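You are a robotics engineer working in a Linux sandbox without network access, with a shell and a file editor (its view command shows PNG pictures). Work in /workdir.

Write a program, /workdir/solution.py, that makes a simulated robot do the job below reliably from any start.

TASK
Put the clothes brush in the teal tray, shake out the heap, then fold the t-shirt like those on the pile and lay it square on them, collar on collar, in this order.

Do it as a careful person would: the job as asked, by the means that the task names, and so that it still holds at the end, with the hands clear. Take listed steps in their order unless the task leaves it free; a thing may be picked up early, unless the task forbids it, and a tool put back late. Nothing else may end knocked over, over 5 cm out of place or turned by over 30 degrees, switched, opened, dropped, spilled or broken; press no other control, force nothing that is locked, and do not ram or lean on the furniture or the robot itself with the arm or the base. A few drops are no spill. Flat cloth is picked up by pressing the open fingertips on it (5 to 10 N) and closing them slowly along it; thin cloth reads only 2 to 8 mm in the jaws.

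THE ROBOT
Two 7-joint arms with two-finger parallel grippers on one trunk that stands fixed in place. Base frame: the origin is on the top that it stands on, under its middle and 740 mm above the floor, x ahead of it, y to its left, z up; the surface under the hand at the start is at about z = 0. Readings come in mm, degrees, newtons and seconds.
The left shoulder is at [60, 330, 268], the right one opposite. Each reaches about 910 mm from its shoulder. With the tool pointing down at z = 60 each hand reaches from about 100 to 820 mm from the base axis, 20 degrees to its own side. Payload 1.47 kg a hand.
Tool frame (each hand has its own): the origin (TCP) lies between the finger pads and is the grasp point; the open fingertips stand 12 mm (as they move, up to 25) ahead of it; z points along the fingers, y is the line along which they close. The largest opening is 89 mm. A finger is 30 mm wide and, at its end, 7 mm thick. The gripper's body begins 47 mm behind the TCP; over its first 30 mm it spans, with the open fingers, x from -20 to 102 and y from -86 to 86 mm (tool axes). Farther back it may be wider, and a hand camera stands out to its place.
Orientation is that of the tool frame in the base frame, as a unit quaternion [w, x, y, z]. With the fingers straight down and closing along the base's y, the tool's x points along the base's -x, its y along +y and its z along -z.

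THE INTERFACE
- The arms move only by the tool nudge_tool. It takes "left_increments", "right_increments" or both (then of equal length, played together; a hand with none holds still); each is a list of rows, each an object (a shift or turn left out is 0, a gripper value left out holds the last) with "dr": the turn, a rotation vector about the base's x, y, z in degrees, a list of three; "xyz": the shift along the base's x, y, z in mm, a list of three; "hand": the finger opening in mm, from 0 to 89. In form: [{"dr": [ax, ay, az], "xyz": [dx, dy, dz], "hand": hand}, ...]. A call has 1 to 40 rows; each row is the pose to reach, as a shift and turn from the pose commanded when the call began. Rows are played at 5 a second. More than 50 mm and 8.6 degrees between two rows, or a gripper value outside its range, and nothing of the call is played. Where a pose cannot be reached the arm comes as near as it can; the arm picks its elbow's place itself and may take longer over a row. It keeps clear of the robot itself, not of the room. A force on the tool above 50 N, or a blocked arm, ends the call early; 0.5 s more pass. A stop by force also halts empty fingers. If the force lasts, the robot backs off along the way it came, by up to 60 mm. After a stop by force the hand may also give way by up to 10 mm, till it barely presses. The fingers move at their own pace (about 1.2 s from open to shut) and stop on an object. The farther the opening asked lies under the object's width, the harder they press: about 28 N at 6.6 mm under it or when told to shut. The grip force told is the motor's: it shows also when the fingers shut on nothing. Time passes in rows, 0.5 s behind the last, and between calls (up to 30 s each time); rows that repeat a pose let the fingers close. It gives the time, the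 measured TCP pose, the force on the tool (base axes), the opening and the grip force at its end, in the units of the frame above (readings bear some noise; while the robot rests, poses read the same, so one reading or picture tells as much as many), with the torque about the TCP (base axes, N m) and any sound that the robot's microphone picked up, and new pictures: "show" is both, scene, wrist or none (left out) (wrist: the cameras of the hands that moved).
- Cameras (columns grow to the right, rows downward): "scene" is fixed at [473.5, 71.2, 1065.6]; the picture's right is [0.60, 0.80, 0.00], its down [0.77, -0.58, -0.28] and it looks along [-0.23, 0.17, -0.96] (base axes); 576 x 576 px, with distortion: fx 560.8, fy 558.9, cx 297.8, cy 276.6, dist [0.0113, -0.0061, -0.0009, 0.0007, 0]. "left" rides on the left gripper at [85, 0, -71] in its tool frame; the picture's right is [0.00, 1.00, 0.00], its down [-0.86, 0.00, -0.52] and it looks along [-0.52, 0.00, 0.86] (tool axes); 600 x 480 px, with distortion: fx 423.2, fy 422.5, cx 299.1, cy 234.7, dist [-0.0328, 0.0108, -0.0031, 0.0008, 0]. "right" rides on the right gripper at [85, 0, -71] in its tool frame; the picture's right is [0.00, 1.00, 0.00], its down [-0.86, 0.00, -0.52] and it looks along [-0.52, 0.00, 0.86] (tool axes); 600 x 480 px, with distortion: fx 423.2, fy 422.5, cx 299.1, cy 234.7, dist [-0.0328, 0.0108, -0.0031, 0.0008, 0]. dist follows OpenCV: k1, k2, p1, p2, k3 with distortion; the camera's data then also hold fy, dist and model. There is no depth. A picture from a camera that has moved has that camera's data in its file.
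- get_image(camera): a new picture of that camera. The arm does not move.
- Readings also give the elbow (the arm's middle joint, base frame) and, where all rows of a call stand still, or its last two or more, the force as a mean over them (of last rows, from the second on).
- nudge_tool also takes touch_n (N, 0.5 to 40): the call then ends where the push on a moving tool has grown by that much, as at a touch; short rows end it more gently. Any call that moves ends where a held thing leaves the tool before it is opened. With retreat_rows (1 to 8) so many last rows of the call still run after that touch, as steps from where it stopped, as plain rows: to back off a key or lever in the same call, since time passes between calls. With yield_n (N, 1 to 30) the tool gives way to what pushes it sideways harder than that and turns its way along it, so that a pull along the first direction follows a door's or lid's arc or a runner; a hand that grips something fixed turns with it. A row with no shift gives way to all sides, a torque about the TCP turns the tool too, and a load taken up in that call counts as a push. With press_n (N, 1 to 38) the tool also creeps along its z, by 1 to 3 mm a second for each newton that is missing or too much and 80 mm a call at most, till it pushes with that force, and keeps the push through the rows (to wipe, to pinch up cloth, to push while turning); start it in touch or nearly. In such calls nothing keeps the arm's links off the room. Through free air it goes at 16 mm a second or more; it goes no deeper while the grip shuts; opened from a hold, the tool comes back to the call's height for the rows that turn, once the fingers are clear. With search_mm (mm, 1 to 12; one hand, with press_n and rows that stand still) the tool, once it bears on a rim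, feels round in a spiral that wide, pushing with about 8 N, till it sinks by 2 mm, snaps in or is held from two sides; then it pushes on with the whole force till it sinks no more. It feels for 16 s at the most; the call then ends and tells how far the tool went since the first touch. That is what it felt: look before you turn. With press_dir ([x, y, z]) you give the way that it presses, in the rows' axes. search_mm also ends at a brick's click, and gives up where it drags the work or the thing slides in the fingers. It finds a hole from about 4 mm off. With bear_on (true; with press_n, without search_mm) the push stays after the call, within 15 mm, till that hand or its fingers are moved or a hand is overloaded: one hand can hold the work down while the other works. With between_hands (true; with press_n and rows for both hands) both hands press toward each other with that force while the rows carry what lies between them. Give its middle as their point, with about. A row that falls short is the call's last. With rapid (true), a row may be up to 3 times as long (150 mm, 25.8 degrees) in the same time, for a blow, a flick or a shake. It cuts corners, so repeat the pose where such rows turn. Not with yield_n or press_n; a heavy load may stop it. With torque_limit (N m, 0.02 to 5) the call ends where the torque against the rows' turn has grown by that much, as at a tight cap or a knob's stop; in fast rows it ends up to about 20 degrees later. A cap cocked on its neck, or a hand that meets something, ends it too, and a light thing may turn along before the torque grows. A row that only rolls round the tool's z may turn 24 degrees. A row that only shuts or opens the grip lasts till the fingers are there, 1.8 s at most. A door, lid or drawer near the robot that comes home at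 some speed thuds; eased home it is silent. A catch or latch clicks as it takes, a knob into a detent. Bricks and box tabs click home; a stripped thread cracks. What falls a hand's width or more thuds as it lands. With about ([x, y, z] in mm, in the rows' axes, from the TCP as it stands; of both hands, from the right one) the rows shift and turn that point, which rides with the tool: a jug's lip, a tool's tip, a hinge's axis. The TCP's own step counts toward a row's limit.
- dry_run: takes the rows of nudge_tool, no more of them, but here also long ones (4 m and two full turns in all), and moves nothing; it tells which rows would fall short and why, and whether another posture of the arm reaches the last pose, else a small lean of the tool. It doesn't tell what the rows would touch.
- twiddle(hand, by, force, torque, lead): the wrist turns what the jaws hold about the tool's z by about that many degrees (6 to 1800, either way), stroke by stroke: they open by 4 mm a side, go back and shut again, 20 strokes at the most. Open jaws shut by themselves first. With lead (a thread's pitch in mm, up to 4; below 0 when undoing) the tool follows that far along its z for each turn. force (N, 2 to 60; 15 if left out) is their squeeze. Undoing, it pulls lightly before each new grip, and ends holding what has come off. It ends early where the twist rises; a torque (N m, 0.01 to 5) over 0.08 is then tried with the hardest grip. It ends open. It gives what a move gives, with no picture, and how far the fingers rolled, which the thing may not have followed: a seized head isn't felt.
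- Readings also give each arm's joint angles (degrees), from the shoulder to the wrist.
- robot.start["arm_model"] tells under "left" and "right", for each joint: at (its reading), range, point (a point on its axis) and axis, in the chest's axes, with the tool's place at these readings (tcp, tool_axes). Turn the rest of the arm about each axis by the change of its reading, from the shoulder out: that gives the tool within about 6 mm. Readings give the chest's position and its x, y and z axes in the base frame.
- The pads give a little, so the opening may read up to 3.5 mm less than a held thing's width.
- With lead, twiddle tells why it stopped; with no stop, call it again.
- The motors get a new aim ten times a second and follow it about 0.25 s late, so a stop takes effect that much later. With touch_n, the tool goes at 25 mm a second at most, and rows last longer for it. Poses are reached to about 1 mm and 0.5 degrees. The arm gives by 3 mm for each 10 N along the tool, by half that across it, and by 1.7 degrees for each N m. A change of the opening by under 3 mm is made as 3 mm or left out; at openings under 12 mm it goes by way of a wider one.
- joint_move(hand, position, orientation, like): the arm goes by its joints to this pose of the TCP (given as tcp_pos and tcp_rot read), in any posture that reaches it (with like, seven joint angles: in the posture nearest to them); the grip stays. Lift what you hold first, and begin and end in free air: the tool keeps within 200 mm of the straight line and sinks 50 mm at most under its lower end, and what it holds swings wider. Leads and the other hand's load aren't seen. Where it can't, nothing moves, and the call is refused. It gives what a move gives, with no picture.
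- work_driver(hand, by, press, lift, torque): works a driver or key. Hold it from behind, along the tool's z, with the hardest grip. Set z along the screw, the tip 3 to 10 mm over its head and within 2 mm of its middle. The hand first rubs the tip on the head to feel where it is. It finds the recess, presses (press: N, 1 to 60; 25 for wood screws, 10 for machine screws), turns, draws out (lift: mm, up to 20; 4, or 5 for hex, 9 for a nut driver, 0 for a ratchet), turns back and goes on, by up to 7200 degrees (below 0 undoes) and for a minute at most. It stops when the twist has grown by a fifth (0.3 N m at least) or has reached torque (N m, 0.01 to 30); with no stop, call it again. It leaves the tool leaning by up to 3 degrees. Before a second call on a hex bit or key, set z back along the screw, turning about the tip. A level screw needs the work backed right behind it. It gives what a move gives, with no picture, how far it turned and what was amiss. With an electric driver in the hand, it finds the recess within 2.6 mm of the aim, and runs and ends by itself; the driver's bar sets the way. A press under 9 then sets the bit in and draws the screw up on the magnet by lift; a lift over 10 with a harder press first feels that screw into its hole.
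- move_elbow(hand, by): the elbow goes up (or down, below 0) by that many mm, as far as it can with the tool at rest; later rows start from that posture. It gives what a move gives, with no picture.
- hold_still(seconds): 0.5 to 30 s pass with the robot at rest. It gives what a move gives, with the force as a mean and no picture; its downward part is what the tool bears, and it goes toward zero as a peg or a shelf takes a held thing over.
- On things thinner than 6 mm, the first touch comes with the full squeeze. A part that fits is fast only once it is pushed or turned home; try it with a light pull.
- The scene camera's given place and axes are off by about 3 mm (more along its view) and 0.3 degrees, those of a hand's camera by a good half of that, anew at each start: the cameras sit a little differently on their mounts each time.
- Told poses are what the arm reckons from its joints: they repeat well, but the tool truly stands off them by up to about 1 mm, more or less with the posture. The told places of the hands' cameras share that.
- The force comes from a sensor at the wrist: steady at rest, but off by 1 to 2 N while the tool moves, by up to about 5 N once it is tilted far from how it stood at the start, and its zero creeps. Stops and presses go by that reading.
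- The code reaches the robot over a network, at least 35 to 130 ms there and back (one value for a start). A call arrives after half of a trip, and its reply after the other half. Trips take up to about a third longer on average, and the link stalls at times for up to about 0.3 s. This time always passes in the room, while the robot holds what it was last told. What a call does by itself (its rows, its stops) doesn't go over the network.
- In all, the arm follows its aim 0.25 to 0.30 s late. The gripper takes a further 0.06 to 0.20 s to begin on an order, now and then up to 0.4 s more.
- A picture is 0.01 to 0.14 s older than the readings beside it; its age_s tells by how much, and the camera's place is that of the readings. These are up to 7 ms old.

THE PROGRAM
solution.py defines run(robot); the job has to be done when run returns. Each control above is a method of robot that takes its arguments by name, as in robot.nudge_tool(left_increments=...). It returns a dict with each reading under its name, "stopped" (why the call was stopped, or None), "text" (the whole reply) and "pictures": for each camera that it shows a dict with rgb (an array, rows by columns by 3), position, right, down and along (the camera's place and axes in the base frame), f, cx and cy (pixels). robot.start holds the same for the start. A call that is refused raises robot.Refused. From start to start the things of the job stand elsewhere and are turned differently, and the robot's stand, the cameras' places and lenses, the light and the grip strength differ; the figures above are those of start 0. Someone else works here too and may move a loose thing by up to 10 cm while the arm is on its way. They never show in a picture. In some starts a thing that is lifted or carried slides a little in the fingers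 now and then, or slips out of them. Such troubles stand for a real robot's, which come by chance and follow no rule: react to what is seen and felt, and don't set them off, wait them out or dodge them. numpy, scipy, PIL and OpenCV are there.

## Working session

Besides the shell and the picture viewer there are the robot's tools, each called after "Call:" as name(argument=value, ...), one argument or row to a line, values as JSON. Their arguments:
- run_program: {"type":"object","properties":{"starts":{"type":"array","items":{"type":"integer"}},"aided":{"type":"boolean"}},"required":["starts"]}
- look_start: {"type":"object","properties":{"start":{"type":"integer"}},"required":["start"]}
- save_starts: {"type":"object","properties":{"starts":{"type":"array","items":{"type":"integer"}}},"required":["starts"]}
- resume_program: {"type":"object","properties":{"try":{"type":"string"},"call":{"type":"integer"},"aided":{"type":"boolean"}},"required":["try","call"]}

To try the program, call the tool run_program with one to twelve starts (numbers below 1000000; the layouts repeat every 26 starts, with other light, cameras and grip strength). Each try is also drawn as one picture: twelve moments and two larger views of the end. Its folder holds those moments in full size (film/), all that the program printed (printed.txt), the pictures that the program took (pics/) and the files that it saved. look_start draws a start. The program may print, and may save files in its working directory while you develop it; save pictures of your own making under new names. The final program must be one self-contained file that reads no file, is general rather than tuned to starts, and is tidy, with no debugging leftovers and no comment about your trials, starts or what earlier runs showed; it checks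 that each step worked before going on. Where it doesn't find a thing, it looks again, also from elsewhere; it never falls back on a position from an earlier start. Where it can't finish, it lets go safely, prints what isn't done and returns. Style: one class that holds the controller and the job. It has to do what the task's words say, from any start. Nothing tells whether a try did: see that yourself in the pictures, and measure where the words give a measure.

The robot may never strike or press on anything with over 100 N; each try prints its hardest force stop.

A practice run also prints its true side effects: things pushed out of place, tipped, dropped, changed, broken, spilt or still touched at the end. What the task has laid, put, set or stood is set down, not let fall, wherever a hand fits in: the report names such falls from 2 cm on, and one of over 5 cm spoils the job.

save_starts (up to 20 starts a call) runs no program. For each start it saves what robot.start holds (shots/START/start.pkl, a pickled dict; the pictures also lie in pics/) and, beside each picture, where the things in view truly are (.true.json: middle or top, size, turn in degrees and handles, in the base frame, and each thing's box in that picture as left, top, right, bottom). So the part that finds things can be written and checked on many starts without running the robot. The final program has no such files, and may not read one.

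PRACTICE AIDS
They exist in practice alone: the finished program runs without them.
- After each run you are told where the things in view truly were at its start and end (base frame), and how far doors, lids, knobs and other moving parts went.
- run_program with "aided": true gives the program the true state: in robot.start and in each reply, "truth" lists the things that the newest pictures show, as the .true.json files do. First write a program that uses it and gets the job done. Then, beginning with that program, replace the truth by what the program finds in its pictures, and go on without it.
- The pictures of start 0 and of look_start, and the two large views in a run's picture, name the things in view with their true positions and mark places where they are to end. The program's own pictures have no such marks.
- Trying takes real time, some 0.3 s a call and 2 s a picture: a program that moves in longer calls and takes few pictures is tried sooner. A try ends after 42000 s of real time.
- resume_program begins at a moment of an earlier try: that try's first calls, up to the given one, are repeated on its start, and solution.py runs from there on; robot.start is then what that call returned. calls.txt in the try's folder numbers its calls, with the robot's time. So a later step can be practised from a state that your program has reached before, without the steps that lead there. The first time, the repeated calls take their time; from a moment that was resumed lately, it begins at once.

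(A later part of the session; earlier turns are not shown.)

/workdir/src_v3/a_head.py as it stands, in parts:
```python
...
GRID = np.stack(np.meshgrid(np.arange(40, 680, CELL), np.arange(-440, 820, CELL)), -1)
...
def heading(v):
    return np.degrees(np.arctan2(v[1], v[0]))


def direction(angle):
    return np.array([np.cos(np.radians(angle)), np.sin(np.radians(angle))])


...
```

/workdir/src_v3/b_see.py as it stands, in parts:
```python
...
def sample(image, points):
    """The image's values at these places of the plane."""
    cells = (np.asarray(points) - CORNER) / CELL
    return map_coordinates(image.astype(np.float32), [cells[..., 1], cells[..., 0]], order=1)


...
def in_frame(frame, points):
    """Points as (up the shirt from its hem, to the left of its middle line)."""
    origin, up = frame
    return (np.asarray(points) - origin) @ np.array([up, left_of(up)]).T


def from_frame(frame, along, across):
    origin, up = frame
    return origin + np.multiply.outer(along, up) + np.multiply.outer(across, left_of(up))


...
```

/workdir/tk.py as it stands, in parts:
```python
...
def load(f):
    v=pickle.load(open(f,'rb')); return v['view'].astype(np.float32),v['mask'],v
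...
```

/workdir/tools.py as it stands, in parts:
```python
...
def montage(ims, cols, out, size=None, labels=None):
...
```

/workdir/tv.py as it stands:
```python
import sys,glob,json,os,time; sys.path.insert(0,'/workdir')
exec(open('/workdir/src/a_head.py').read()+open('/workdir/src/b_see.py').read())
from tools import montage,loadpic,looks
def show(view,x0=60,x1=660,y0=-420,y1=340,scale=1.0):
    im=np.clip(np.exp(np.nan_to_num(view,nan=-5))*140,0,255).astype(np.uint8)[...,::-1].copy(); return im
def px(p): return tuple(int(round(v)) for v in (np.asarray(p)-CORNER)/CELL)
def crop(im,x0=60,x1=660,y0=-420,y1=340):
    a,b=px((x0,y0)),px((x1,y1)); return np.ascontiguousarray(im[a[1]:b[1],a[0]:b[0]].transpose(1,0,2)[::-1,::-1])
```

Call:
run_program(
  starts=[21,22,23,27,28,29,30,31,33,35,37,39],
  aided=true,
)

```text
start 21: the program ran to its end; ended at 338 s after 139 calls; force stops 0; side effects: none; picture: runs/012_start21/film.png
truly, at the start (base frame, mm): clothes brush middle [473.0, 273.0, 15.0], turned 102.0 degrees; teal tray top [417.0, 642.0, 4.0], turned 94.0 degrees; orange t-shirt middle [438.0, 11.0, 37.0], its own corners (two of the hem, then the upper outer ends) [[521.0, 2.0, 2.0], [430.0, -15.0, 2.0], [420.0, 113.0, 1.0], [495.0, -63.0, 1.0]], the middle of its top edge [342.0, 75.0, 2.0], 17% lying open; folded orange t-shirt middle [417.0, 452.0, 40.0], turned 96.0 degrees; folded orange t-shirt middle [416.0, 444.0, 19.0], turned 94.0 degrees; shirt board middle [419.0, 451.0, 5.0], turned 95.0 degrees; teal tray middle [417.0, 642.0, 10.0], turned 94.0 degrees
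truly, at the end (base frame, mm): clothes brush middle [417.0, 640.0, 19.0], turned 94.0 degrees; teal tray top [417.0, 642.0, 4.0], turned 94.0 degrees; orange t-shirt middle [401.0, 5.0, 3.0], its own corners (two of the hem, then the upper outer ends) [[144.0, -169.0, 8.0], [148.0, 181.0, 5.0], [546.0, 200.0, 18.0], [539.0, -194.0, 19.0]], the middle of its top edge [621.0, 7.0, 2.0], 96% lying open

start 22: the program ran to its end; ended at 297 s after 126 calls; force stops 0; side effects: none; picture: runs/012_start22/film.png
truly, at the start (base frame, mm): clothes brush middle [477.0, 256.0, 15.0], turned 80.0 degrees; teal tray top [399.0, 638.0, 4.0], turned 94.0 degrees; orange t-shirt middle [438.0, 11.0, 37.0], its own corners (two of the hem, then the upper outer ends) [[521.0, 2.0, 2.0], [430.0, -15.0, 2.0], [420.0, 113.0, 1.0], [495.0, -63.0, 1.0]], the middle of its top edge [342.0, 75.0, 2.0], 17% lying open; folded orange t-shirt middle [367.0, 445.0, 40.0], turned 95.0 degrees; folded orange t-shirt middle [366.0, 438.0, 19.0], turned 93.0 degrees; shirt board middle [370.0, 444.0, 5.0], turned 94.0 degrees; teal tray middle [399.0, 638.0, 10.0], turned 94.0 degrees; yellow duster middle [118.0, 658.0, 22.0], its own corners [[-4.0, 639.0, 21.0], [58.0, 664.0, 0.0], [226.0, 642.0, 2.0], [251.0, 664.0, 25.0]], 20% lying open
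truly, at the end (base frame, mm): clothes brush middle [399.0, 638.0, 19.0], turned 94.0 degrees; teal tray top [399.0, 638.0, 4.0], turned 94.0 degrees; orange t-shirt middle [393.0, 452.0, 61.0], its own corners (two of the hem, then the upper outer ends) [[286.0, 368.0, 63.0], [274.0, 525.0, 65.0], [340.0, 452.0, 69.0], [356.0, 438.0, 71.0]], the middle of its top edge [279.0, 436.0, 54.0], 29% lying open; folded orange t-shirt middle [368.0, 445.0, 40.0], turned 96.0 degrees
solution.py:434: RuntimeWarning: Mean of empty slice.
  return max((lines[body] > 0.15).mean() / 0.012, (lines[hem] > 0.2).mean() / 0.03)
  ret = ret.dtype.type(ret / rcount)

start 23: the program ran to its end; ended at 229 s after 91 calls; force stops 0; side effects: none; picture: runs/012_start23/film.png
truly, at the start (base frame, mm): clothes brush middle [499.0, 260.0, 15.0], turned 92.0 degrees; teal tray top [362.0, 637.0, 4.0], turned 94.0 degrees; orange t-shirt middle [432.0, 29.0, 37.0], its own corners (two of the hem, then the upper outer ends) [[349.0, 38.0, 2.0], [440.0, 55.0, 2.0], [450.0, -73.0, 1.0], [375.0, 103.0, 1.0]], the middle of its top edge [528.0, -35.0, 2.0], 17% lying open; folded orange t-shirt middle [418.0, 450.0, 40.0], turned 90.0 degrees; folded orange t-shirt middle [421.0, 448.0, 19.0], turned 87.0 degrees; shirt board middle [420.0, 449.0, 5.0], turned 88.0 degrees; teal tray middle [362.0, 637.0, 10.0], turned 94.0 degrees; yellow duster middle [118.0, 658.0, 22.0], its own corners [[-4.0, 639.0, 21.0], [58.0, 664.0, 0.0], [226.0, 642.0, 2.0], [251.0, 664.0, 25.0]], 20% lying open
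truly, at the end (base frame, mm): clothes brush middle [361.0, 635.0, 19.0], turned 94.0 degrees; teal tray top [362.0, 637.0, 4.0], turned 94.0 degrees; orange t-shirt middle [433.0, 453.0, 63.0], its own corners (two of the hem, then the upper outer ends) [[324.0, 384.0, 59.0], [310.0, 544.0, 46.0], [383.0, 452.0, 81.0], [391.0, 432.0, 77.0]], the middle of its top edge [312.0, 439.0, 52.0], 31% lying open; folded orange t-shirt middle [418.0, 450.0, 40.0], turned 90.0 degrees

start 27: the program ran to its end; ended at 215 s after 91 calls; force stops 0; side effects: none; picture: runs/012_start27/film.png
truly, at the start (base frame, mm): clothes brush middle [443.0, 247.0, 15.0], turned 84.0 degrees; teal tray top [388.0, 643.0, 4.0], turned 72.0 degrees; orange t-shirt middle [438.0, 11.0, 37.0], its own corners (two of the hem, then the upper outer ends) [[521.0, 2.0, 2.0], [430.0, -15.0, 2.0], [420.0, 113.0, 1.0], [495.0, -63.0, 1.0]], the middle of its top edge [342.0, 75.0, 2.0], 17% lying open; folded orange t-shirt middle [425.0, 436.0, 40.0], turned 94.0 degrees; folded orange t-shirt middle [424.0, 430.0, 19.0], turned 92.0 degrees; shirt board middle [427.0, 435.0, 5.0], turned 93.0 degrees; teal tray middle [388.0, 643.0, 10.0], turned 72.0 degrees
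truly, at the end (base frame, mm): clothes brush middle [387.0, 641.0, 19.0], turned 72.0 degrees; teal tray top [388.0, 643.0, 4.0], turned 72.0 degrees; orange t-shirt middle [441.0, 442.0, 63.0], its own corners (two of the hem, then the upper outer ends) [[342.0, 369.0, 63.0], [332.0, 525.0, 54.0], [398.0, 445.0, 68.0], [381.0, 427.0, 66.0]], the middle of its top edge [318.0, 441.0, 52.0], 30% lying open; folded orange t-shirt middle [425.0, 436.0, 40.0], turned 95.0 degrees

start 28: the program ran to its end; ended at 310 s after 128 calls; force stops 0; side effects: none; picture: runs/012_start28/film.png
truly, at the start (base frame, mm): clothes brush middle [510.0, 261.0, 15.0], turned 85.0 degrees; teal tray top [432.0, 641.0, 4.0], turned 110.0 degrees; orange t-shirt middle [441.0, 43.0, 38.0], its own corners (two of the hem, then the upper outer ends) [[417.0, 99.0, 4.0], [460.0, 57.0, 2.0], [427.0, -77.0, 1.0], [371.0, 48.0, 1.0]], the middle of its top edge [438.0, 18.0, 68.0], 16% lying open; folded orange t-shirt middle [392.0, 434.0, 40.0], turned 91.0 degrees; folded orange t-shirt middle [395.0, 430.0, 19.0], turned 89.0 degrees; shirt board middle [395.0, 433.0, 5.0], turned 90.0 degrees; teal tray middle [432.0, 641.0, 10.0], turned 110.0 degrees
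truly, at the end (base frame, mm): clothes brush middle [434.0, 640.0, 19.0], turned 109.0 degrees; teal tray top [432.0, 641.0, 4.0], turned 110.0 degrees; orange t-shirt middle [410.0, 441.0, 62.0], its own corners (two of the hem, then the upper outer ends) [[292.0, 366.0, 55.0], [300.0, 511.0, 67.0], [386.0, 459.0, 67.0], [370.0, 462.0, 61.0]], the middle of its top edge [299.0, 418.0, 53.0], 30% lying open; folded orange t-shirt middle [393.0, 434.0, 40.0], turned 91.0 degrees

start 29: the program ran to its end; ended at 264 s after 107 calls; force stops 0; side effects: none; picture: runs/012_start29/film.png
truly, at the start (base frame, mm): clothes brush middle [479.0, 255.0, 15.0], turned 69.0 degrees; teal tray top [428.0, 647.0, 4.0], turned 85.0 degrees; orange t-shirt middle [432.0, 29.0, 37.0], its own corners (two of the hem, then the upper outer ends) [[349.0, 38.0, 2.0], [440.0, 55.0, 2.0], [450.0, -73.0, 1.0], [375.0, 103.0, 1.0]], the middle of its top edge [528.0, -35.0, 2.0], 17% lying open; folded orange t-shirt middle [348.0, 448.0, 40.0], turned 97.0 degrees; folded orange t-shirt middle [347.0, 440.0, 19.0], turned 94.0 degrees; shirt board middle [350.0, 447.0, 5.0], turned 96.0 degrees; teal tray middle [428.0, 647.0, 10.0], turned 85.0 degrees; yellow duster middle [118.0, 658.0, 22.0], its own corners [[-4.0, 639.0, 21.0], [58.0, 664.0, 0.0], [226.0, 642.0, 2.0], [251.0, 664.0, 25.0]], 20% lying open
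truly, at the end (base frame, mm): clothes brush middle [429.0, 648.0, 19.0], turned 85.0 degrees; orange t-shirt middle [376.0, 457.0, 62.0], its own corners (two of the hem, then the upper outer ends) [[281.0, 372.0, 58.0], [257.0, 533.0, 54.0], [313.0, 452.0, 72.0], [332.0, 421.0, 73.0]], the middle of its top edge [253.0, 435.0, 52.0], 30% lying open; folded orange t-shirt middle [348.0, 448.0, 40.0], turned 97.0 degrees

start 30: the program ran to its end; ended at 215 s after 92 calls; force stops 0; side effects: none; picture: runs/012_start30/film.png
truly, at the start (base frame, mm): clothes brush middle [459.0, 255.0, 15.0], turned 103.0 degrees; teal tray top [418.0, 639.0, 4.0], turned 91.0 degrees; orange t-shirt middle [438.0, 11.0, 37.0], its own corners (two of the hem, then the upper outer ends) [[521.0, 2.0, 2.0], [430.0, -15.0, 2.0], [420.0, 113.0, 1.0], [495.0, -63.0, 1.0]], the middle of its top edge [342.0, 75.0, 2.0], 17% lying open; folded orange t-shirt middle [437.0, 444.0, 40.0], turned 94.0 degrees; folded orange t-shirt middle [436.0, 438.0, 19.0], turned 92.0 degrees; shirt board middle [439.0, 443.0, 5.0], turned 93.0 degrees; teal tray middle [418.0, 639.0, 10.0], turned 91.0 degrees; yellow duster middle [118.0, 658.0, 22.0], its own corners [[-4.0, 639.0, 21.0], [58.0, 664.0, 0.0], [226.0, 642.0, 2.0], [251.0, 664.0, 25.0]], 20% lying open
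truly, at the end (base frame, mm): clothes brush middle [419.0, 640.0, 19.0], turned 90.0 degrees; orange t-shirt middle [449.0, 446.0, 61.0], its own corners (two of the hem, then the upper outer ends) [[336.0, 357.0, 58.0], [320.0, 519.0, 63.0], [395.0, 442.0, 58.0], [415.0, 420.0, 63.0]], the middle of its top edge [336.0, 414.0, 57.0], 31% lying open; folded orange t-shirt middle [437.0, 444.0, 40.0], turned 94.0 degrees

start 31: the program ran to its end; ended at 220 s after 90 calls; force stops 0; side effects: none; picture: runs/012_start31/film.png
truly, at the start (base frame, mm): clothes brush middle [532.0, 249.0, 15.0], turned 85.0 degrees; teal tray top [407.0, 647.0, 4.0], turned 61.0 degrees; orange t-shirt middle [432.0, 29.0, 37.0], its own corners (two of the hem, then the upper outer ends) [[349.0, 38.0, 2.0], [440.0, 55.0, 2.0], [450.0, -73.0, 1.0], [375.0, 103.0, 1.0]], the middle of its top edge [528.0, -35.0, 2.0], 17% lying open; folded orange t-shirt middle [400.0, 431.0, 40.0], turned 90.0 degrees; folded orange t-shirt middle [403.0, 428.0, 19.0], turned 88.0 degrees; shirt board middle [403.0, 430.0, 5.0], turned 89.0 degrees; teal tray middle [407.0, 647.0, 10.0], turned 61.0 degrees
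truly, at the end (base frame, mm): clothes brush middle [409.0, 649.0, 19.0], turned 61.0 degrees; teal tray top [407.0, 647.0, 4.0], turned 61.0 degrees; orange t-shirt middle [405.0, 439.0, 63.0], its own corners (two of the hem, then the upper outer ends) [[283.0, 376.0, 63.0], [279.0, 507.0, 61.0], [349.0, 489.0, 64.0], [350.0, 414.0, 68.0]], the middle of its top edge [295.0, 428.0, 64.0], 28% lying open; folded orange t-shirt middle [400.0, 431.0, 40.0], turned 90.0 degrees

start 33: the program ran to its end; ended at 386 s after 157 calls; force stops 0; side effects: tj shirt is still touched; picture: runs/012_start33/film.png
truly, at the start (base frame, mm): clothes brush middle [484.0, 288.0, 15.0], turned 88.0 degrees; teal tray top [449.0, 650.0, 4.0], turned 88.0 degrees; orange t-shirt middle [429.0, -3.0, 38.0], its own corners (two of the hem, then the upper outer ends) [[453.0, -59.0, 4.0], [410.0, -17.0, 2.0], [443.0, 117.0, 1.0], [499.0, -8.0, 1.0]], the middle of its top edge [432.0, 22.0, 68.0], 16% lying open; folded orange t-shirt middle [345.0, 461.0, 40.0], turned 89.0 degrees; folded orange t-shirt middle [348.0, 459.0, 19.0], turned 87.0 degrees; shirt board middle [348.0, 460.0, 5.0], turned 88.0 degrees; teal tray middle [449.0, 650.0, 10.0], turned 88.0 degrees
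truly, at the end (base frame, mm): clothes brush middle [448.0, 649.0, 19.0], turned 88.0 degrees; teal tray top [449.0, 650.0, 4.0], turned 88.0 degrees; orange t-shirt middle [406.0, -9.0, 255.0], its own corners (two of the hem, then the upper outer ends) [[399.0, -178.0, 489.0], [400.0, 138.0, 512.0], [393.0, 183.0, 117.0], [421.0, -202.0, 108.0]], the middle of its top edge [412.0, 0.0, 45.0], 13% lying open

start 35: the program ran to its end; ended at 390 s after 160 calls; force stops 0; side effects: tj shirt is still touched; picture: runs/012_start35/film.png
truly, at the start (base frame, mm): clothes brush middle [504.0, 257.0, 15.0], turned 64.0 degrees; teal tray top [421.0, 638.0, 4.0], turned 88.0 degrees; orange t-shirt middle [429.0, -3.0, 38.0], its own corners (two of the hem, then the upper outer ends) [[453.0, -59.0, 4.0], [410.0, -17.0, 2.0], [443.0, 117.0, 1.0], [499.0, -8.0, 1.0]], the middle of its top edge [432.0, 22.0, 68.0], 16% lying open; folded orange t-shirt middle [372.0, 447.0, 40.0], turned 94.0 degrees; folded orange t-shirt middle [371.0, 441.0, 19.0], turned 92.0 degrees; shirt board middle [374.0, 446.0, 5.0], turned 93.0 degrees; teal tray middle [421.0, 638.0, 10.0], turned 88.0 degrees
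truly, at the end (base frame, mm): clothes brush middle [422.0, 637.0, 19.0], turned 89.0 degrees; teal tray top [421.0, 638.0, 4.0], turned 88.0 degrees; orange t-shirt middle [411.0, -95.0, 326.0], its own corners (two of the hem, then the upper outer ends) [[550.0, -47.0, 69.0], [247.0, -137.0, 96.0], [225.0, -101.0, 492.0], [561.0, -36.0, 415.0]], the middle of its top edge [407.0, -138.0, 466.0], 16% lying open

start 37: the program ran to its end; ended at 241 s after 106 calls; force stops 0; side effects: none; picture: runs/012_start37/film.png
truly, at the start (base frame, mm): clothes brush middle [462.0, 255.0, 15.0], turned 120.0 degrees; teal tray top [435.0, 645.0, 4.0], turned 90.0 degrees; orange t-shirt middle [441.0, 43.0, 38.0], its own corners (two of the hem, then the upper outer ends) [[417.0, 99.0, 4.0], [460.0, 57.0, 2.0], [427.0, -77.0, 1.0], [371.0, 48.0, 1.0]], the middle of its top edge [438.0, 18.0, 68.0], 16% lying open; folded orange t-shirt middle [411.0, 459.0, 40.0], turned 93.0 degrees; folded orange t-shirt middle [413.0, 455.0, 19.0], turned 90.0 degrees; shirt board middle [414.0, 458.0, 5.0], turned 91.0 degrees; teal tray middle [435.0, 645.0, 10.0], turned 90.0 degrees; yellow duster middle [118.0, 658.0, 22.0], its own corners [[-4.0, 639.0, 21.0], [58.0, 664.0, 0.0], [226.0, 642.0, 2.0], [251.0, 664.0, 25.0]], 20% lying open
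truly, at the end (base frame, mm): clothes brush middle [436.0, 645.0, 19.0], turned 90.0 degrees; orange t-shirt middle [439.0, 471.0, 62.0], its own corners (two of the hem, then the upper outer ends) [[323.0, 400.0, 59.0], [330.0, 547.0, 63.0], [367.0, 521.0, 63.0], [409.0, 494.0, 55.0]], the middle of its top edge [322.0, 453.0, 54.0], 28% lying open; folded orange t-shirt middle [412.0, 459.0, 40.0], turned 93.0 degrees

start 39: the program ran to its end; ended at 238 s after 101 calls; force stops 0; side effects: none; picture: runs/012_start39/film.png
truly, at the start (base frame, mm): clothes brush middle [536.0, 264.0, 15.0], turned 69.0 degrees; teal tray top [435.0, 645.0, 4.0], turned 90.0 degrees; orange t-shirt middle [441.0, 43.0, 38.0], its own corners (two of the hem, then the upper outer ends) [[417.0, 99.0, 4.0], [460.0, 57.0, 2.0], [427.0, -77.0, 1.0], [371.0, 48.0, 1.0]], the middle of its top edge [438.0, 18.0, 68.0], 16% lying open; folded orange t-shirt middle [371.0, 456.0, 40.0], turned 96.0 degrees; folded orange t-shirt middle [370.0, 449.0, 19.0], turned 94.0 degrees; shirt board middle [373.0, 456.0, 5.0], turned 95.0 degrees; teal tray middle [435.0, 645.0, 10.0], turned 90.0 degrees; yellow duster middle [118.0, 658.0, 22.0], its own corners [[-4.0, 639.0, 21.0], [58.0, 664.0, 0.0], [226.0, 642.0, 2.0], [251.0, 664.0, 25.0]], 20% lying open
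truly, at the end (base frame, mm): clothes brush middle [436.0, 642.0, 19.0], turned 90.0 degrees; orange t-shirt middle [383.0, 458.0, 62.0], its own corners (two of the hem, then the upper outer ends) [[260.0, 382.0, 64.0], [268.0, 508.0, 68.0], [354.0, 416.0, 70.0], [342.0, 452.0, 74.0]], the middle of its top edge [267.0, 447.0, 55.0], 29% lying open; folded orange t-shirt middle [371.0, 456.0, 40.0], turned 96.0 degrees
```

```bash
cd /workdir && for n in 21 28 29 33 22 37 23 30 35 31 39 27; do echo "== $n $(grep -E 'variant' runs/012_start$n/log.txt | sed 's/.*variant//; s/|.*//')"; grep -E 'state' runs/012_start$n/log.txt | awk '{printf "%s:%s(%s) ", $2,$5,$6}'; echo; grep -E 'trouble|swung|final|plan|timeout|Error|tucked' runs/012_start$n/log.txt | sed 's/|.*//' | cut -c1-150; done
```

```text
== 21  {'BACK': True} 
30/113:side(173.0) 86/2270:hem(9.0) 109/2812:hem(5.0) 132/3395:shoulders(16.0) 237/6489:shoulders(144.0) 292/7845:hem(5.0) 313/8161:hem(-5.0) 338/8591:hem(-6.0) 
#58 150/3749 swung right [4,-20,1,88,0,112,95] 
#68 177/4542 plan [242,237] [85,-90] 480.3 
#83 205/5689 final v10 ([421,451] [1,0.1]) [15,11] [-3,-2] 
== 28  {} 
30/105:side(215.0) 91/2837:side(53.0) 118/3587:hem(6.0) 141/4239:hem(-3.0) 177/4952:shoulders(21.0) 201/5578:hem(-9.0) 225/6122:shoulders(18.0) 
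#68 163/4839 trouble a move ended early: out of reach 
#72 177/4951 swung left [10,-19,2,87,1,112,102] 
#100 254/6677 swung left [9,-19,2,88,1,112,102] 
#106 270/7026 plan [254,248] [85,-84] 492.9 
#121 298/7781 final v13 ([394,434] [1,0]) [7,11] [-13,3] 
#128 310/7979 final v14 ([394,434] [1,0]) [11,13] [-3,0] 
== 29  {} 
30/113:shoulders(104.0) 86/2292:shoulders(11.0) 109/2904:hem(4.0) 132/3515:shoulders(18.0) 156/4261:hem(-4.0) 179/4845:hem(-8.0) 
#79 208/5496 swung left [9,-19,2,88,1,112,102] 
#84 223/5910 plan [237,242] [89,-89] 482.0 
#99 252/6872 final v12 ([350,451] [0.99,0.11]) [8,20] [-15,0] 
#107 264/7147 final v13 ([350,451] [0.99,0.11]) [17,22] [-0.84,0.08] 
== 33  {'BACK': True} 
32/116:shoulders(182.0) 93/2337:hem(51.0) 113/2887:side(48.0) 138/3467:shoulders(11.0) 161/4484:hem(3.0) 185/5041:shoulders(17.0) 298/7817:side(143.0) 357/9298:shoulders(14.0) 377/9527:hem(16.0) 
#84 225/6101 plan [245,245] [86,-87] 482.8 
#99 254/7030 final v12 ([351,464] [1,0]) [7,13] [-9,9] 
#106 266/7279 final v13 ([351,464] [1,0]) [9,17] [1.3,0.7] 
timeout
== 22  {'PRESS': 3, 'DRAG': 24} 
31/121:side(174.0) 88/2869:shoulders(20.0) 114/3698:side(80.0) 138/4438:side(49.0) 163/5118:shoulders(13.0) 187/5729:hem(-7.0) 218/6364:shoulders(19.0) 
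#89 218/6363 swung left [9,-19,2,87,1,112,102] 
#104 255/7181 plan [244,243] [84,-87] 484.5 
#119 284/7963 final v13 ([371,445] [1,0.07]) [5,12] [-22,-4] 
#126 297/8176 final v14 ([371,445] [1,0.07]) [17,12] [-1,2] 
== 37  {'PRESS': 3, 'DRAG': 24} 
55/195:side(224.0) 112/2852:shoulders(27.0) 133/3393:hem(39.0) 161/4142:shoulders(19.0) 
#9 18/56 trouble a move ended early: stopped in row 3 (left hand): the held thing left the tool; the commanded pose is now the measured one 
#16 30/97 trouble a move ended early: stopped in row 3 (left hand): the held thing left the tool; the commanded pose is now the measured one 
#68 161/4141 swung left [9,-19,3,87,1,112,102] 
#84 201/5197 plan [242,249] [75,-87] 487.8 
#99 229/6290 final v10 ([412,459] [1,0.02]) [5,13] [-28,-6] 
#106 241/6594 final v11 ([412,459] [1,0.02]) [20,15] [0.41,1.56] 
== 23  {'HIGH': (-22, 36), 'HEM_TO': 470} 
31/119:shoulders(105.0) 94/2971:hem(-6.0) 118/3486:hem(-7.0) 144/4149:hem(-8.0) 
#45 118/3485 swung left [9,-19,2,88,1,112,102] 
#64 173/4850 swung left [9,-19,3,87,1,112,102] 
#71 189/5321 plan [248,246] [80,-90] 484.5 
#84 216/6311 final v11 ([421,452] [1,0]) [19,17] [-26,5] 
#91 229/6603 final v12 ([421,452] [1,0]) [13,17] [-0,3] 
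== 30  {'HIGH': (-22, 36), 'HEM_TO': 470} 
29/108:side(174.0) 90/2740:shoulders(39.0) 113/3370:hem(6.0) 137/3966:shoulders(16.0) 
#72 176/5083 plan [242,247] [88,-88] 487.3 
#85 203/6049 final v10 ([434,447] [1,0.05]) [17,20] [-29,-3] 
#92 215/6343 final v11 ([434,447] [1,0.05]) [14,24] [-1,2] 
== 35  {'HIGH': (-22, 36), 'HEM_TO': 470, 'BACK': True} 
31/103:shoulders(178.0) 91/2433:shoulders(11.0) 109/2917:shoulders(17.0) 132/3516:hem(5.0) 156/4134:shoulders(13.0) 180/4790:hem(9.0) 204/5327:shoulders(12.0) 321/7953:side(163.0) 380/9503:shoulders(27.0) 
#90 232/5928 swung left [9,-19,3,88,1,112,102] 
#95 247/6318 plan [252,252] [92,-93] 486.3 
#108 275/7114 final v13 ([376,449] [1,0.05]) [8,14] [-30,8] 
#116 288/7365 final v14 ([376,449] [1,0.05]) [12,17] [4,2] 
timeout
== 31  {'HIGH': (-38, 55), 'HEM_TO': 470} 
31/117:shoulders(96.0) 96/2972:shoulders(12.0) 116/3558:hem(7.0) 140/4266:shoulders(17.0) 
#70 180/5375 plan [249,251] [84,-78] 491.4 
#83 207/6340 final v11 ([401,436] [1,0]) [25,7] [-42,-8] 
#90 220/6674 final v12 ([401,436] [1,0]) [5,11] [-1.93,1.88] 
== 39  {'HIGH': (-38, 55), 'HEM_TO': 470} 
55/211:shoulders(182.0) 117/2969:hem(-6.0) 137/3494:hem(-9.0) 160/4151:shoulders(16.0) 
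#9 18/69 trouble a move ended early: stopped in row 3 (left hand): the held thing left the tool; the commanded pose is now the measured one 
#14 28/102 trouble the fingers met something above the brush 
#81 200/5370 plan [255,255] [76,-87] 501.0 
#94 226/6357 final v11 ([378,457] [1,0.08]) [18,8] [-29,-5] 
#101 238/6641 final v12 ([378,457] [1,0.08]) [6,13] [-1.02,0.3] 
== 27  {'HIGH': (-38, 55), 'HEM_TO': 470} 
30/101:side(176.0) 89/2561:shoulders(23.0) 112/3144:hem(-3.0) 136/3709:hem(-4.0) 
#71 175/4823 plan [249,242] [86,-89] 487.5 
#84 203/5735 final v10 ([430,433] [1,0.05]) [17,14] [-43,6] 
#91 215/6097 final v11 ([430,433] [1,0.05]) [14,21] [-3,2] 
```

```bash
cd /workdir && cat > t11.py <<'E'
"""final views in the pile's frame, with the truth"""
from tv import *
import pickle
def local(view,fr,k=1.0):
    a,b=np.meshgrid(np.arange(160,-160,-1/k),np.arange(150,-150,-1/k),indexing='ij'); P=from_frame(fr,a,b)
    im=np.dstack([sample(np.nan_to_num(view[...,c],nan=-5),P) for c in range(3)]); return np.clip(np.exp(im)*170,0,255).astype(np.uint8)[...,::-1].copy()
ims=[];lab=[]; k=float(sys.argv[2])
for d in sys.argv[4:]:
    fin=[v for v in (pickle.load(open(f,'rb')) for f in sorted(glob.glob(d+'/v*.pkl'))) if v['what']=='final']
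    for i,v in enumerate(fin):
        if sys.argv[3]=='first' and i>0 or sys.argv[3]=='later' and i==0 or sys.argv[3]=='last' and i<len(fin)-1: continue
        fr=v['pile']['frame']; T=[t for t in v['truth'] if 'corners' in t]; Pl=[t for t in v['truth'] if 'yaw' in t]
        if Pl: p=max(Pl,key=lambda t:t['centre'][2]); tf=(np.array(p['centre'][:2]),direction(p['yaw']-90)); off=in_frame(tf,fr[0]).round(),round(heading(fr[1])-p['yaw']+90,1)
        else: tf=fr; off=''
        im=local(v['view'].astype(np.float32),tf,k)
        for s in (1,-1): im[int(k*(160+s*122)),::6]=255; im[::6,int(k*(150+s*107))]=255
        o=in_frame(tf,GRID[v['mask']]); print(d.split('start')[-1],i,'pileoff',*off,'ext',o.min(0).round(),o.max(0).round(),'print',np.round(v['rest'][2]),end=' ')
        for t in T:
            c=in_frame(tf,np.array(t['corners'])[:,:2]); oc=in_frame(tf,np.array(t['own_corners'])[:,:2]); nk=in_frame(tf,t['neck'][:2])
            print('| mid',in_frame(tf,t['centre'][:2]).round(),'top',t['top_z'],'box',c.round().astype(int).tolist(),'hem',oc[:2].round().astype(int).tolist(),'neck',nk.round(),end='')
            for q,col in [(x,(255,255,0)) for x in c]+[(x,(0,255,0)) for x in oc]+[(nk,(0,255,255))]: cv2.circle(im,(int(k*(150-q[1])),int(k*(160-q[0]))),3,col,1)
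        print(); ims.append(im); lab.append(d.split('start')[-1]+'.%d'%i)
montage(ims,int(sys.argv[1]),'tmp/m.png',labels=lab)
E
python3 t11.py 4 1.2 first $(for n in 21 28 29 33 22 37 23 30 35 31 39 27; do echo runs/012_start$n; done)
```

```text
21 0 pileoff [ 4. -1.] -0.4 ext [-106. -115.] [136. 115.] print [-3. -2.] | mid [20.  4.] top 84.0 box [[129, 109], [-86, 117], [-88, -107], [124, -101]] hem [[-89, -67], [-87, 65]] neck [-99.   4.]
28 0 pileoff [ 1. -0.] -1.0 ext [-112. -109.] [122. 115.] print [-13.   3.] | mid [12.  9.] top 82.0 box [[120, 116], [-99, 115], [-95, -108], [114, -96]] hem [[-102, -64], [-94, 78]] neck [-106.   -8.]
29 0 pileoff [2. 3.] -0.8 ext [-118. -106.] [128. 127.] print [-15.   0.] | mid [17.  5.] top 84.0 box [[126, 107], [-101, 110], [-100, -107], [123, -102]] hem [[-85, -66], [-92, 91]] neck [-108.   -4.]
33 0 pileoff [6. 3.] 1.0 ext [-110. -112.] [132. 118.] print [-9.  9.] | mid [15.  5.] top 86.0 box [[120, 108], [-101, 115], [-89, -110], [130, -94]] hem [[-79, -75], [-104, 85]] neck [-101.    4.]
22 0 pileoff [ 2. -1.] -1.9 ext [-117. -110.] [125. 117.] print [-22.  -4.] | mid [12.  3.] top 84.0 box [[127, 104], [-102, 108], [-104, -101], [114, -107]] hem [[-102, -68], [-93, 89]] neck [-107.   -1.]
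37 0 pileoff [ 1. -0.] -1.6 ext [-119. -103.] [121. 119.] print [-28.  -6.] | mid [9. 7.] top 82.0 box [[120, 106], [-96, 112], [-108, -91], [115, -99]] hem [[-102, -53], [-95, 84]] neck [-114.   -4.]
23 0 pileoff [3. 2.] 0.0 ext [-132. -106.] [114. 122.] print [-26.   5.] | mid [-3.  7.] top 89.0 box [[96, 115], [-122, 107], [-115, -106], [107, -101]] hem [[-109, -55], [-111, 96]] neck [-126.   -6.]
30 0 pileoff [-3.  3.] -1.1 ext [-135. -119.] [110. 118.] print [-29.  -3.] | mid [-10.  -1.] top 82.0 box [[94, 111], [-122, 114], [-110, -124], [104, -103]] hem [[-124, -79], [-127, 82]] neck [-127.  -25.]
35 0 pileoff [4. 2.] -1.0 ext [-121. -111.] [115. 118.] print [-30.   8.] | mid [-4.  0.] top 86.0 box [[93, 118], [-120, 112], [-105, -112], [102, -107]] hem [[-113, -69], [-128, 82]] neck [-120.   -7.]
31 0 pileoff [1. 5.] 0.0 ext [-140. -103.] [110. 115.] print [-42.  -8.] | mid [-23.   3.] top 84.0 box [[86, 108], [-135, 102], [-132, -95], [84, -106]] hem [[-133, -58], [-135, 71]] neck [-129.   -7.]
39 0 pileoff [7. 1.] -1.5 ext [-127. -110.] [117. 112.] print [-29.  -5.] | mid [-7. -1.] top 87.0 box [[97, 105], [-123, 97], [-120, -102], [100, -105]] hem [[-129, -55], [-114, 63]] neck [-124.   -0.]
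27 0 pileoff [ 5. -3.] -1.3 ext [-128. -114.] [116. 117.] print [-43.   6.] | mid [-14.   5.] top 86.0 box [[93, 111], [-129, 115], [-124, -109], [97, -95]] hem [[-117, -59], [-113, 91]] neck [-131.   13.]
```

View /workdir/tmp/m.png

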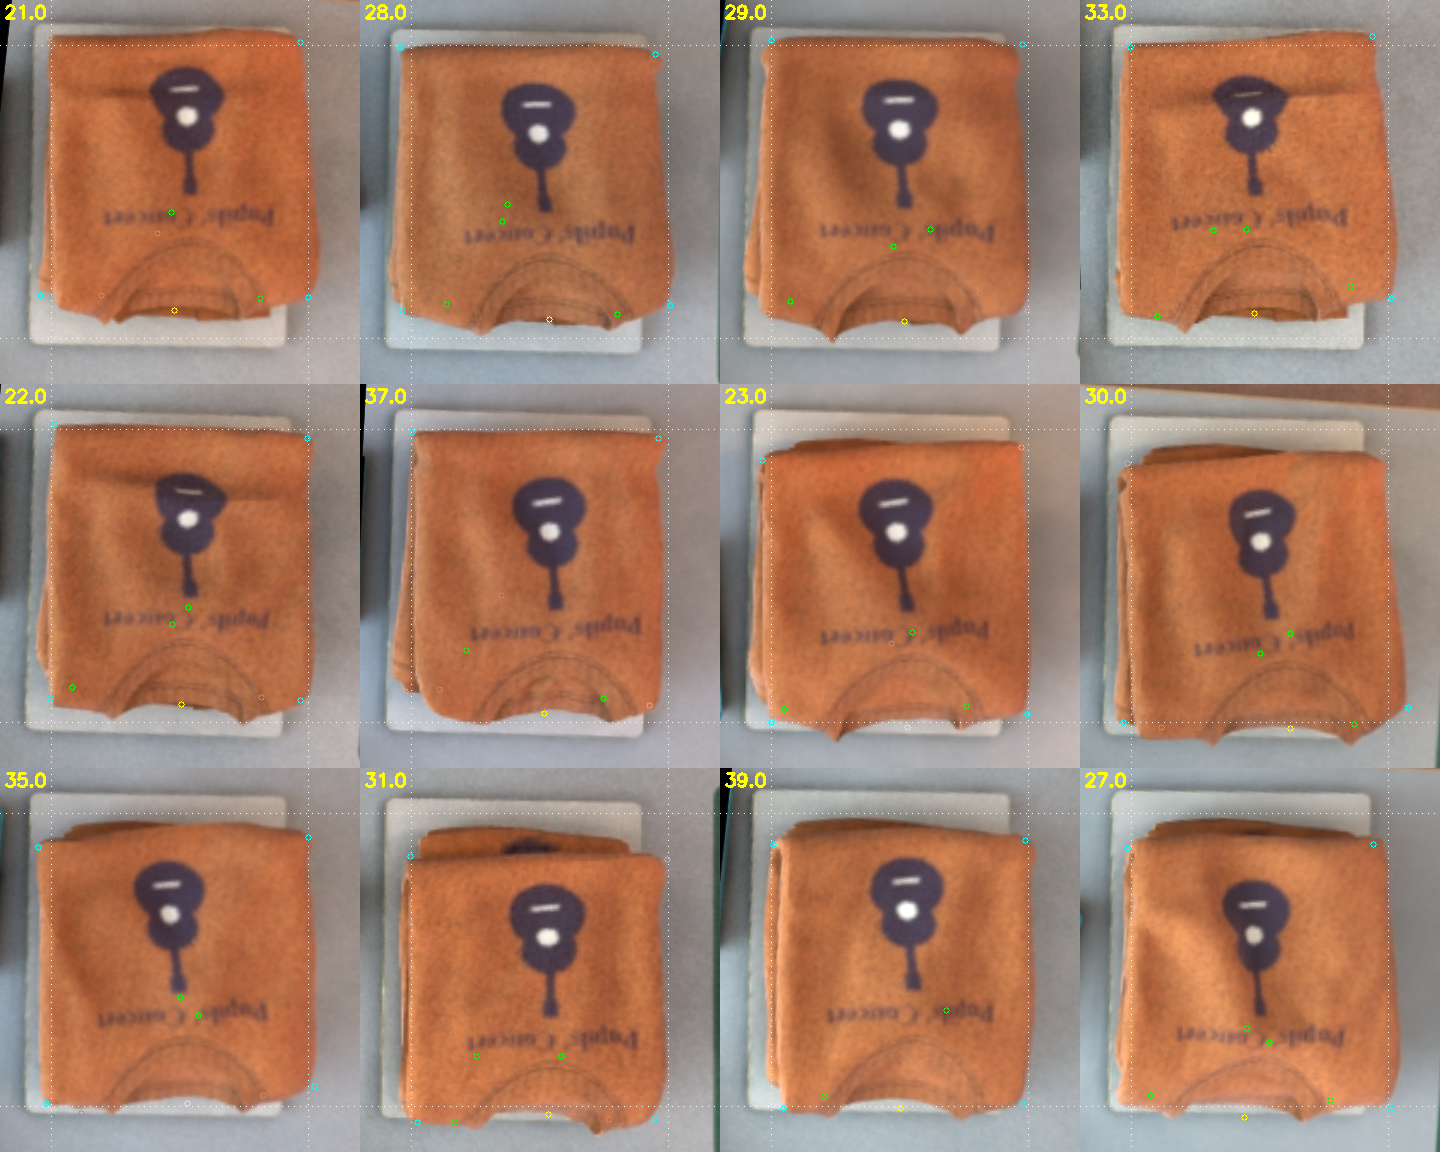

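```bash
cd /workdir && python3 t11.py 4 1.2 later $(for n in 21 28 29 33 22 37 23 30 35 31 39 27; do echo runs/012_start$n; done); grep -h "^[0-9]* final" runs/012_start29/truth.txt | head -1 | cut -c1-900
```

```text
28 1 pileoff [ 1. -0.] -1.0 ext [-109. -111.] [127. 115.] print [-3.  0.] | mid [17.  7.] top 81.0 box [[126, 115], [-93, 118], [-84, -113], [120, -102]] hem [[-102, -66], [-92, 79]] neck [-94. -14.]
29 1 pileoff [2. 3.] -0.8 ext [-108. -107.] [138. 129.] print [-1.  0.] | mid [29.  6.] top 83.0 box [[140, 107], [-83, 117], [-90, -104], [131, -103]] hem [[-76, -67], [-80, 95]] neck [-96.  -1.]
33 1 pileoff [6. 3.] 1.0 ext [-105. -118.] [134. 118.] print [1. 1.] | mid [19.  1.] top 87.0 box [[125, 104], [-98, 115], [-82, -117], [129, -100]] hem [[-79, -82], [-103, 85]] neck [-93.  -6.]
22 1 pileoff [ 2. -1.] -1.9 ext [-109. -110.] [135. 117.] print [-1.  2.] | mid [26.  4.] top 86.0 box [[139, 108], [-85, 107], [-82, -107], [132, -102]] hem [[-90, -68], [-85, 89]] neck [-89.   0.]
37 1 pileoff [ 0. -0.] -1.6 ext [-110. -104.] [135. 120.] print [0. 2.] | mid [28. 11.] top 86.0 box [[135, 108], [-86, 114], [-81, -95], [138, -93]] hem [[-92, -54], [-77, 92]] neck [-90.  -1.]
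23 1 pileoff [3. 2.] 0.0 ext [-114. -118.] [132. 122.] print [-0.  3.] | mid [15.  3.] top 87.0 box [[116, 113], [-106, 113], [-84, -119], [131, -101]] hem [[-94, -66], [-108, 94]] neck [-106.  -11.]
30 1 pileoff [-3.  3.] -1.1 ext [-119. -123.] [125. 122.] print [-1.  2.] | mid [12.  1.] top 81.0 box [[117, 115], [-109, 115], [-98, -117], [128, -96]] hem [[-107, -80], [-111, 83]] neck [-103.  -23.]
35 1 pileoff [4. 2.] -1.0 ext [-106. -118.] [132. 110.] print [4. 2.] | mid [18. -5.] top 85.0 box [[119, 110], [-91, 108], [-79, -122], [131, -107]] hem [[-96, -80], [-109, 82]] neck [-95. -15.]
31 1 pileoff [1. 5.] 0.0 ext [-120. -105.] [120. 119.] print [-2.  2.] | mid [5. 8.] top 92.0 box [[113, 111], [-118, 110], [-101, -93], [116, -98]] hem [[-117, -55], [-121, 76]] neck [-105.   -3.]
39 1 pileoff [7. 1.] -1.5 ext [-113. -114.] [128. 115.] print [-1.  0.] | mid [12.  1.] top 87.0 box [[119, 108], [-104, 105], [-120, -89], [119, -103]] hem [[-118, -62], [-97, 62]] neck [-104.    2.]
27 1 pileoff [ 5. -3.] -2.3 ext [-111. -116.] [138. 124.] print [-3.  2.] | mid [16.  5.] top 83.0 box [[135, 102], [-94, 120], [-94, -108], [124, -96]] hem [[-89, -60], [-85, 97]] neck [-106.   14.]
99 final [{'name': 'orange t-shirt', 'centre': [364.0, 455.0, 63.0], 'corners': [[460.0, 570.0, 64.0], [234.0, 545.0, 64.0], [262.0, 330.0, 59.0], [482.0, 362.0, 63.0]], 'top_z': 84.0, 'own_corners': [[272.0, 372.0, 59.0], [246.0, 527.0, 55.0], [302.0, 448.0, 74.0], [320.0, 419.0, 72.0]], 'lies_open': 0.3, 'neck': [241.0, 431.0, 52.0]}, {'name': 'folded orange t-shirt', 'centre': [348.0, 448.0, 40.0], 'size': [215.0, 244.0, 21.0], 'yaw': 97.0, 'tilt': 0, 'foot_top_z': [30.0, 50.0]}]
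```

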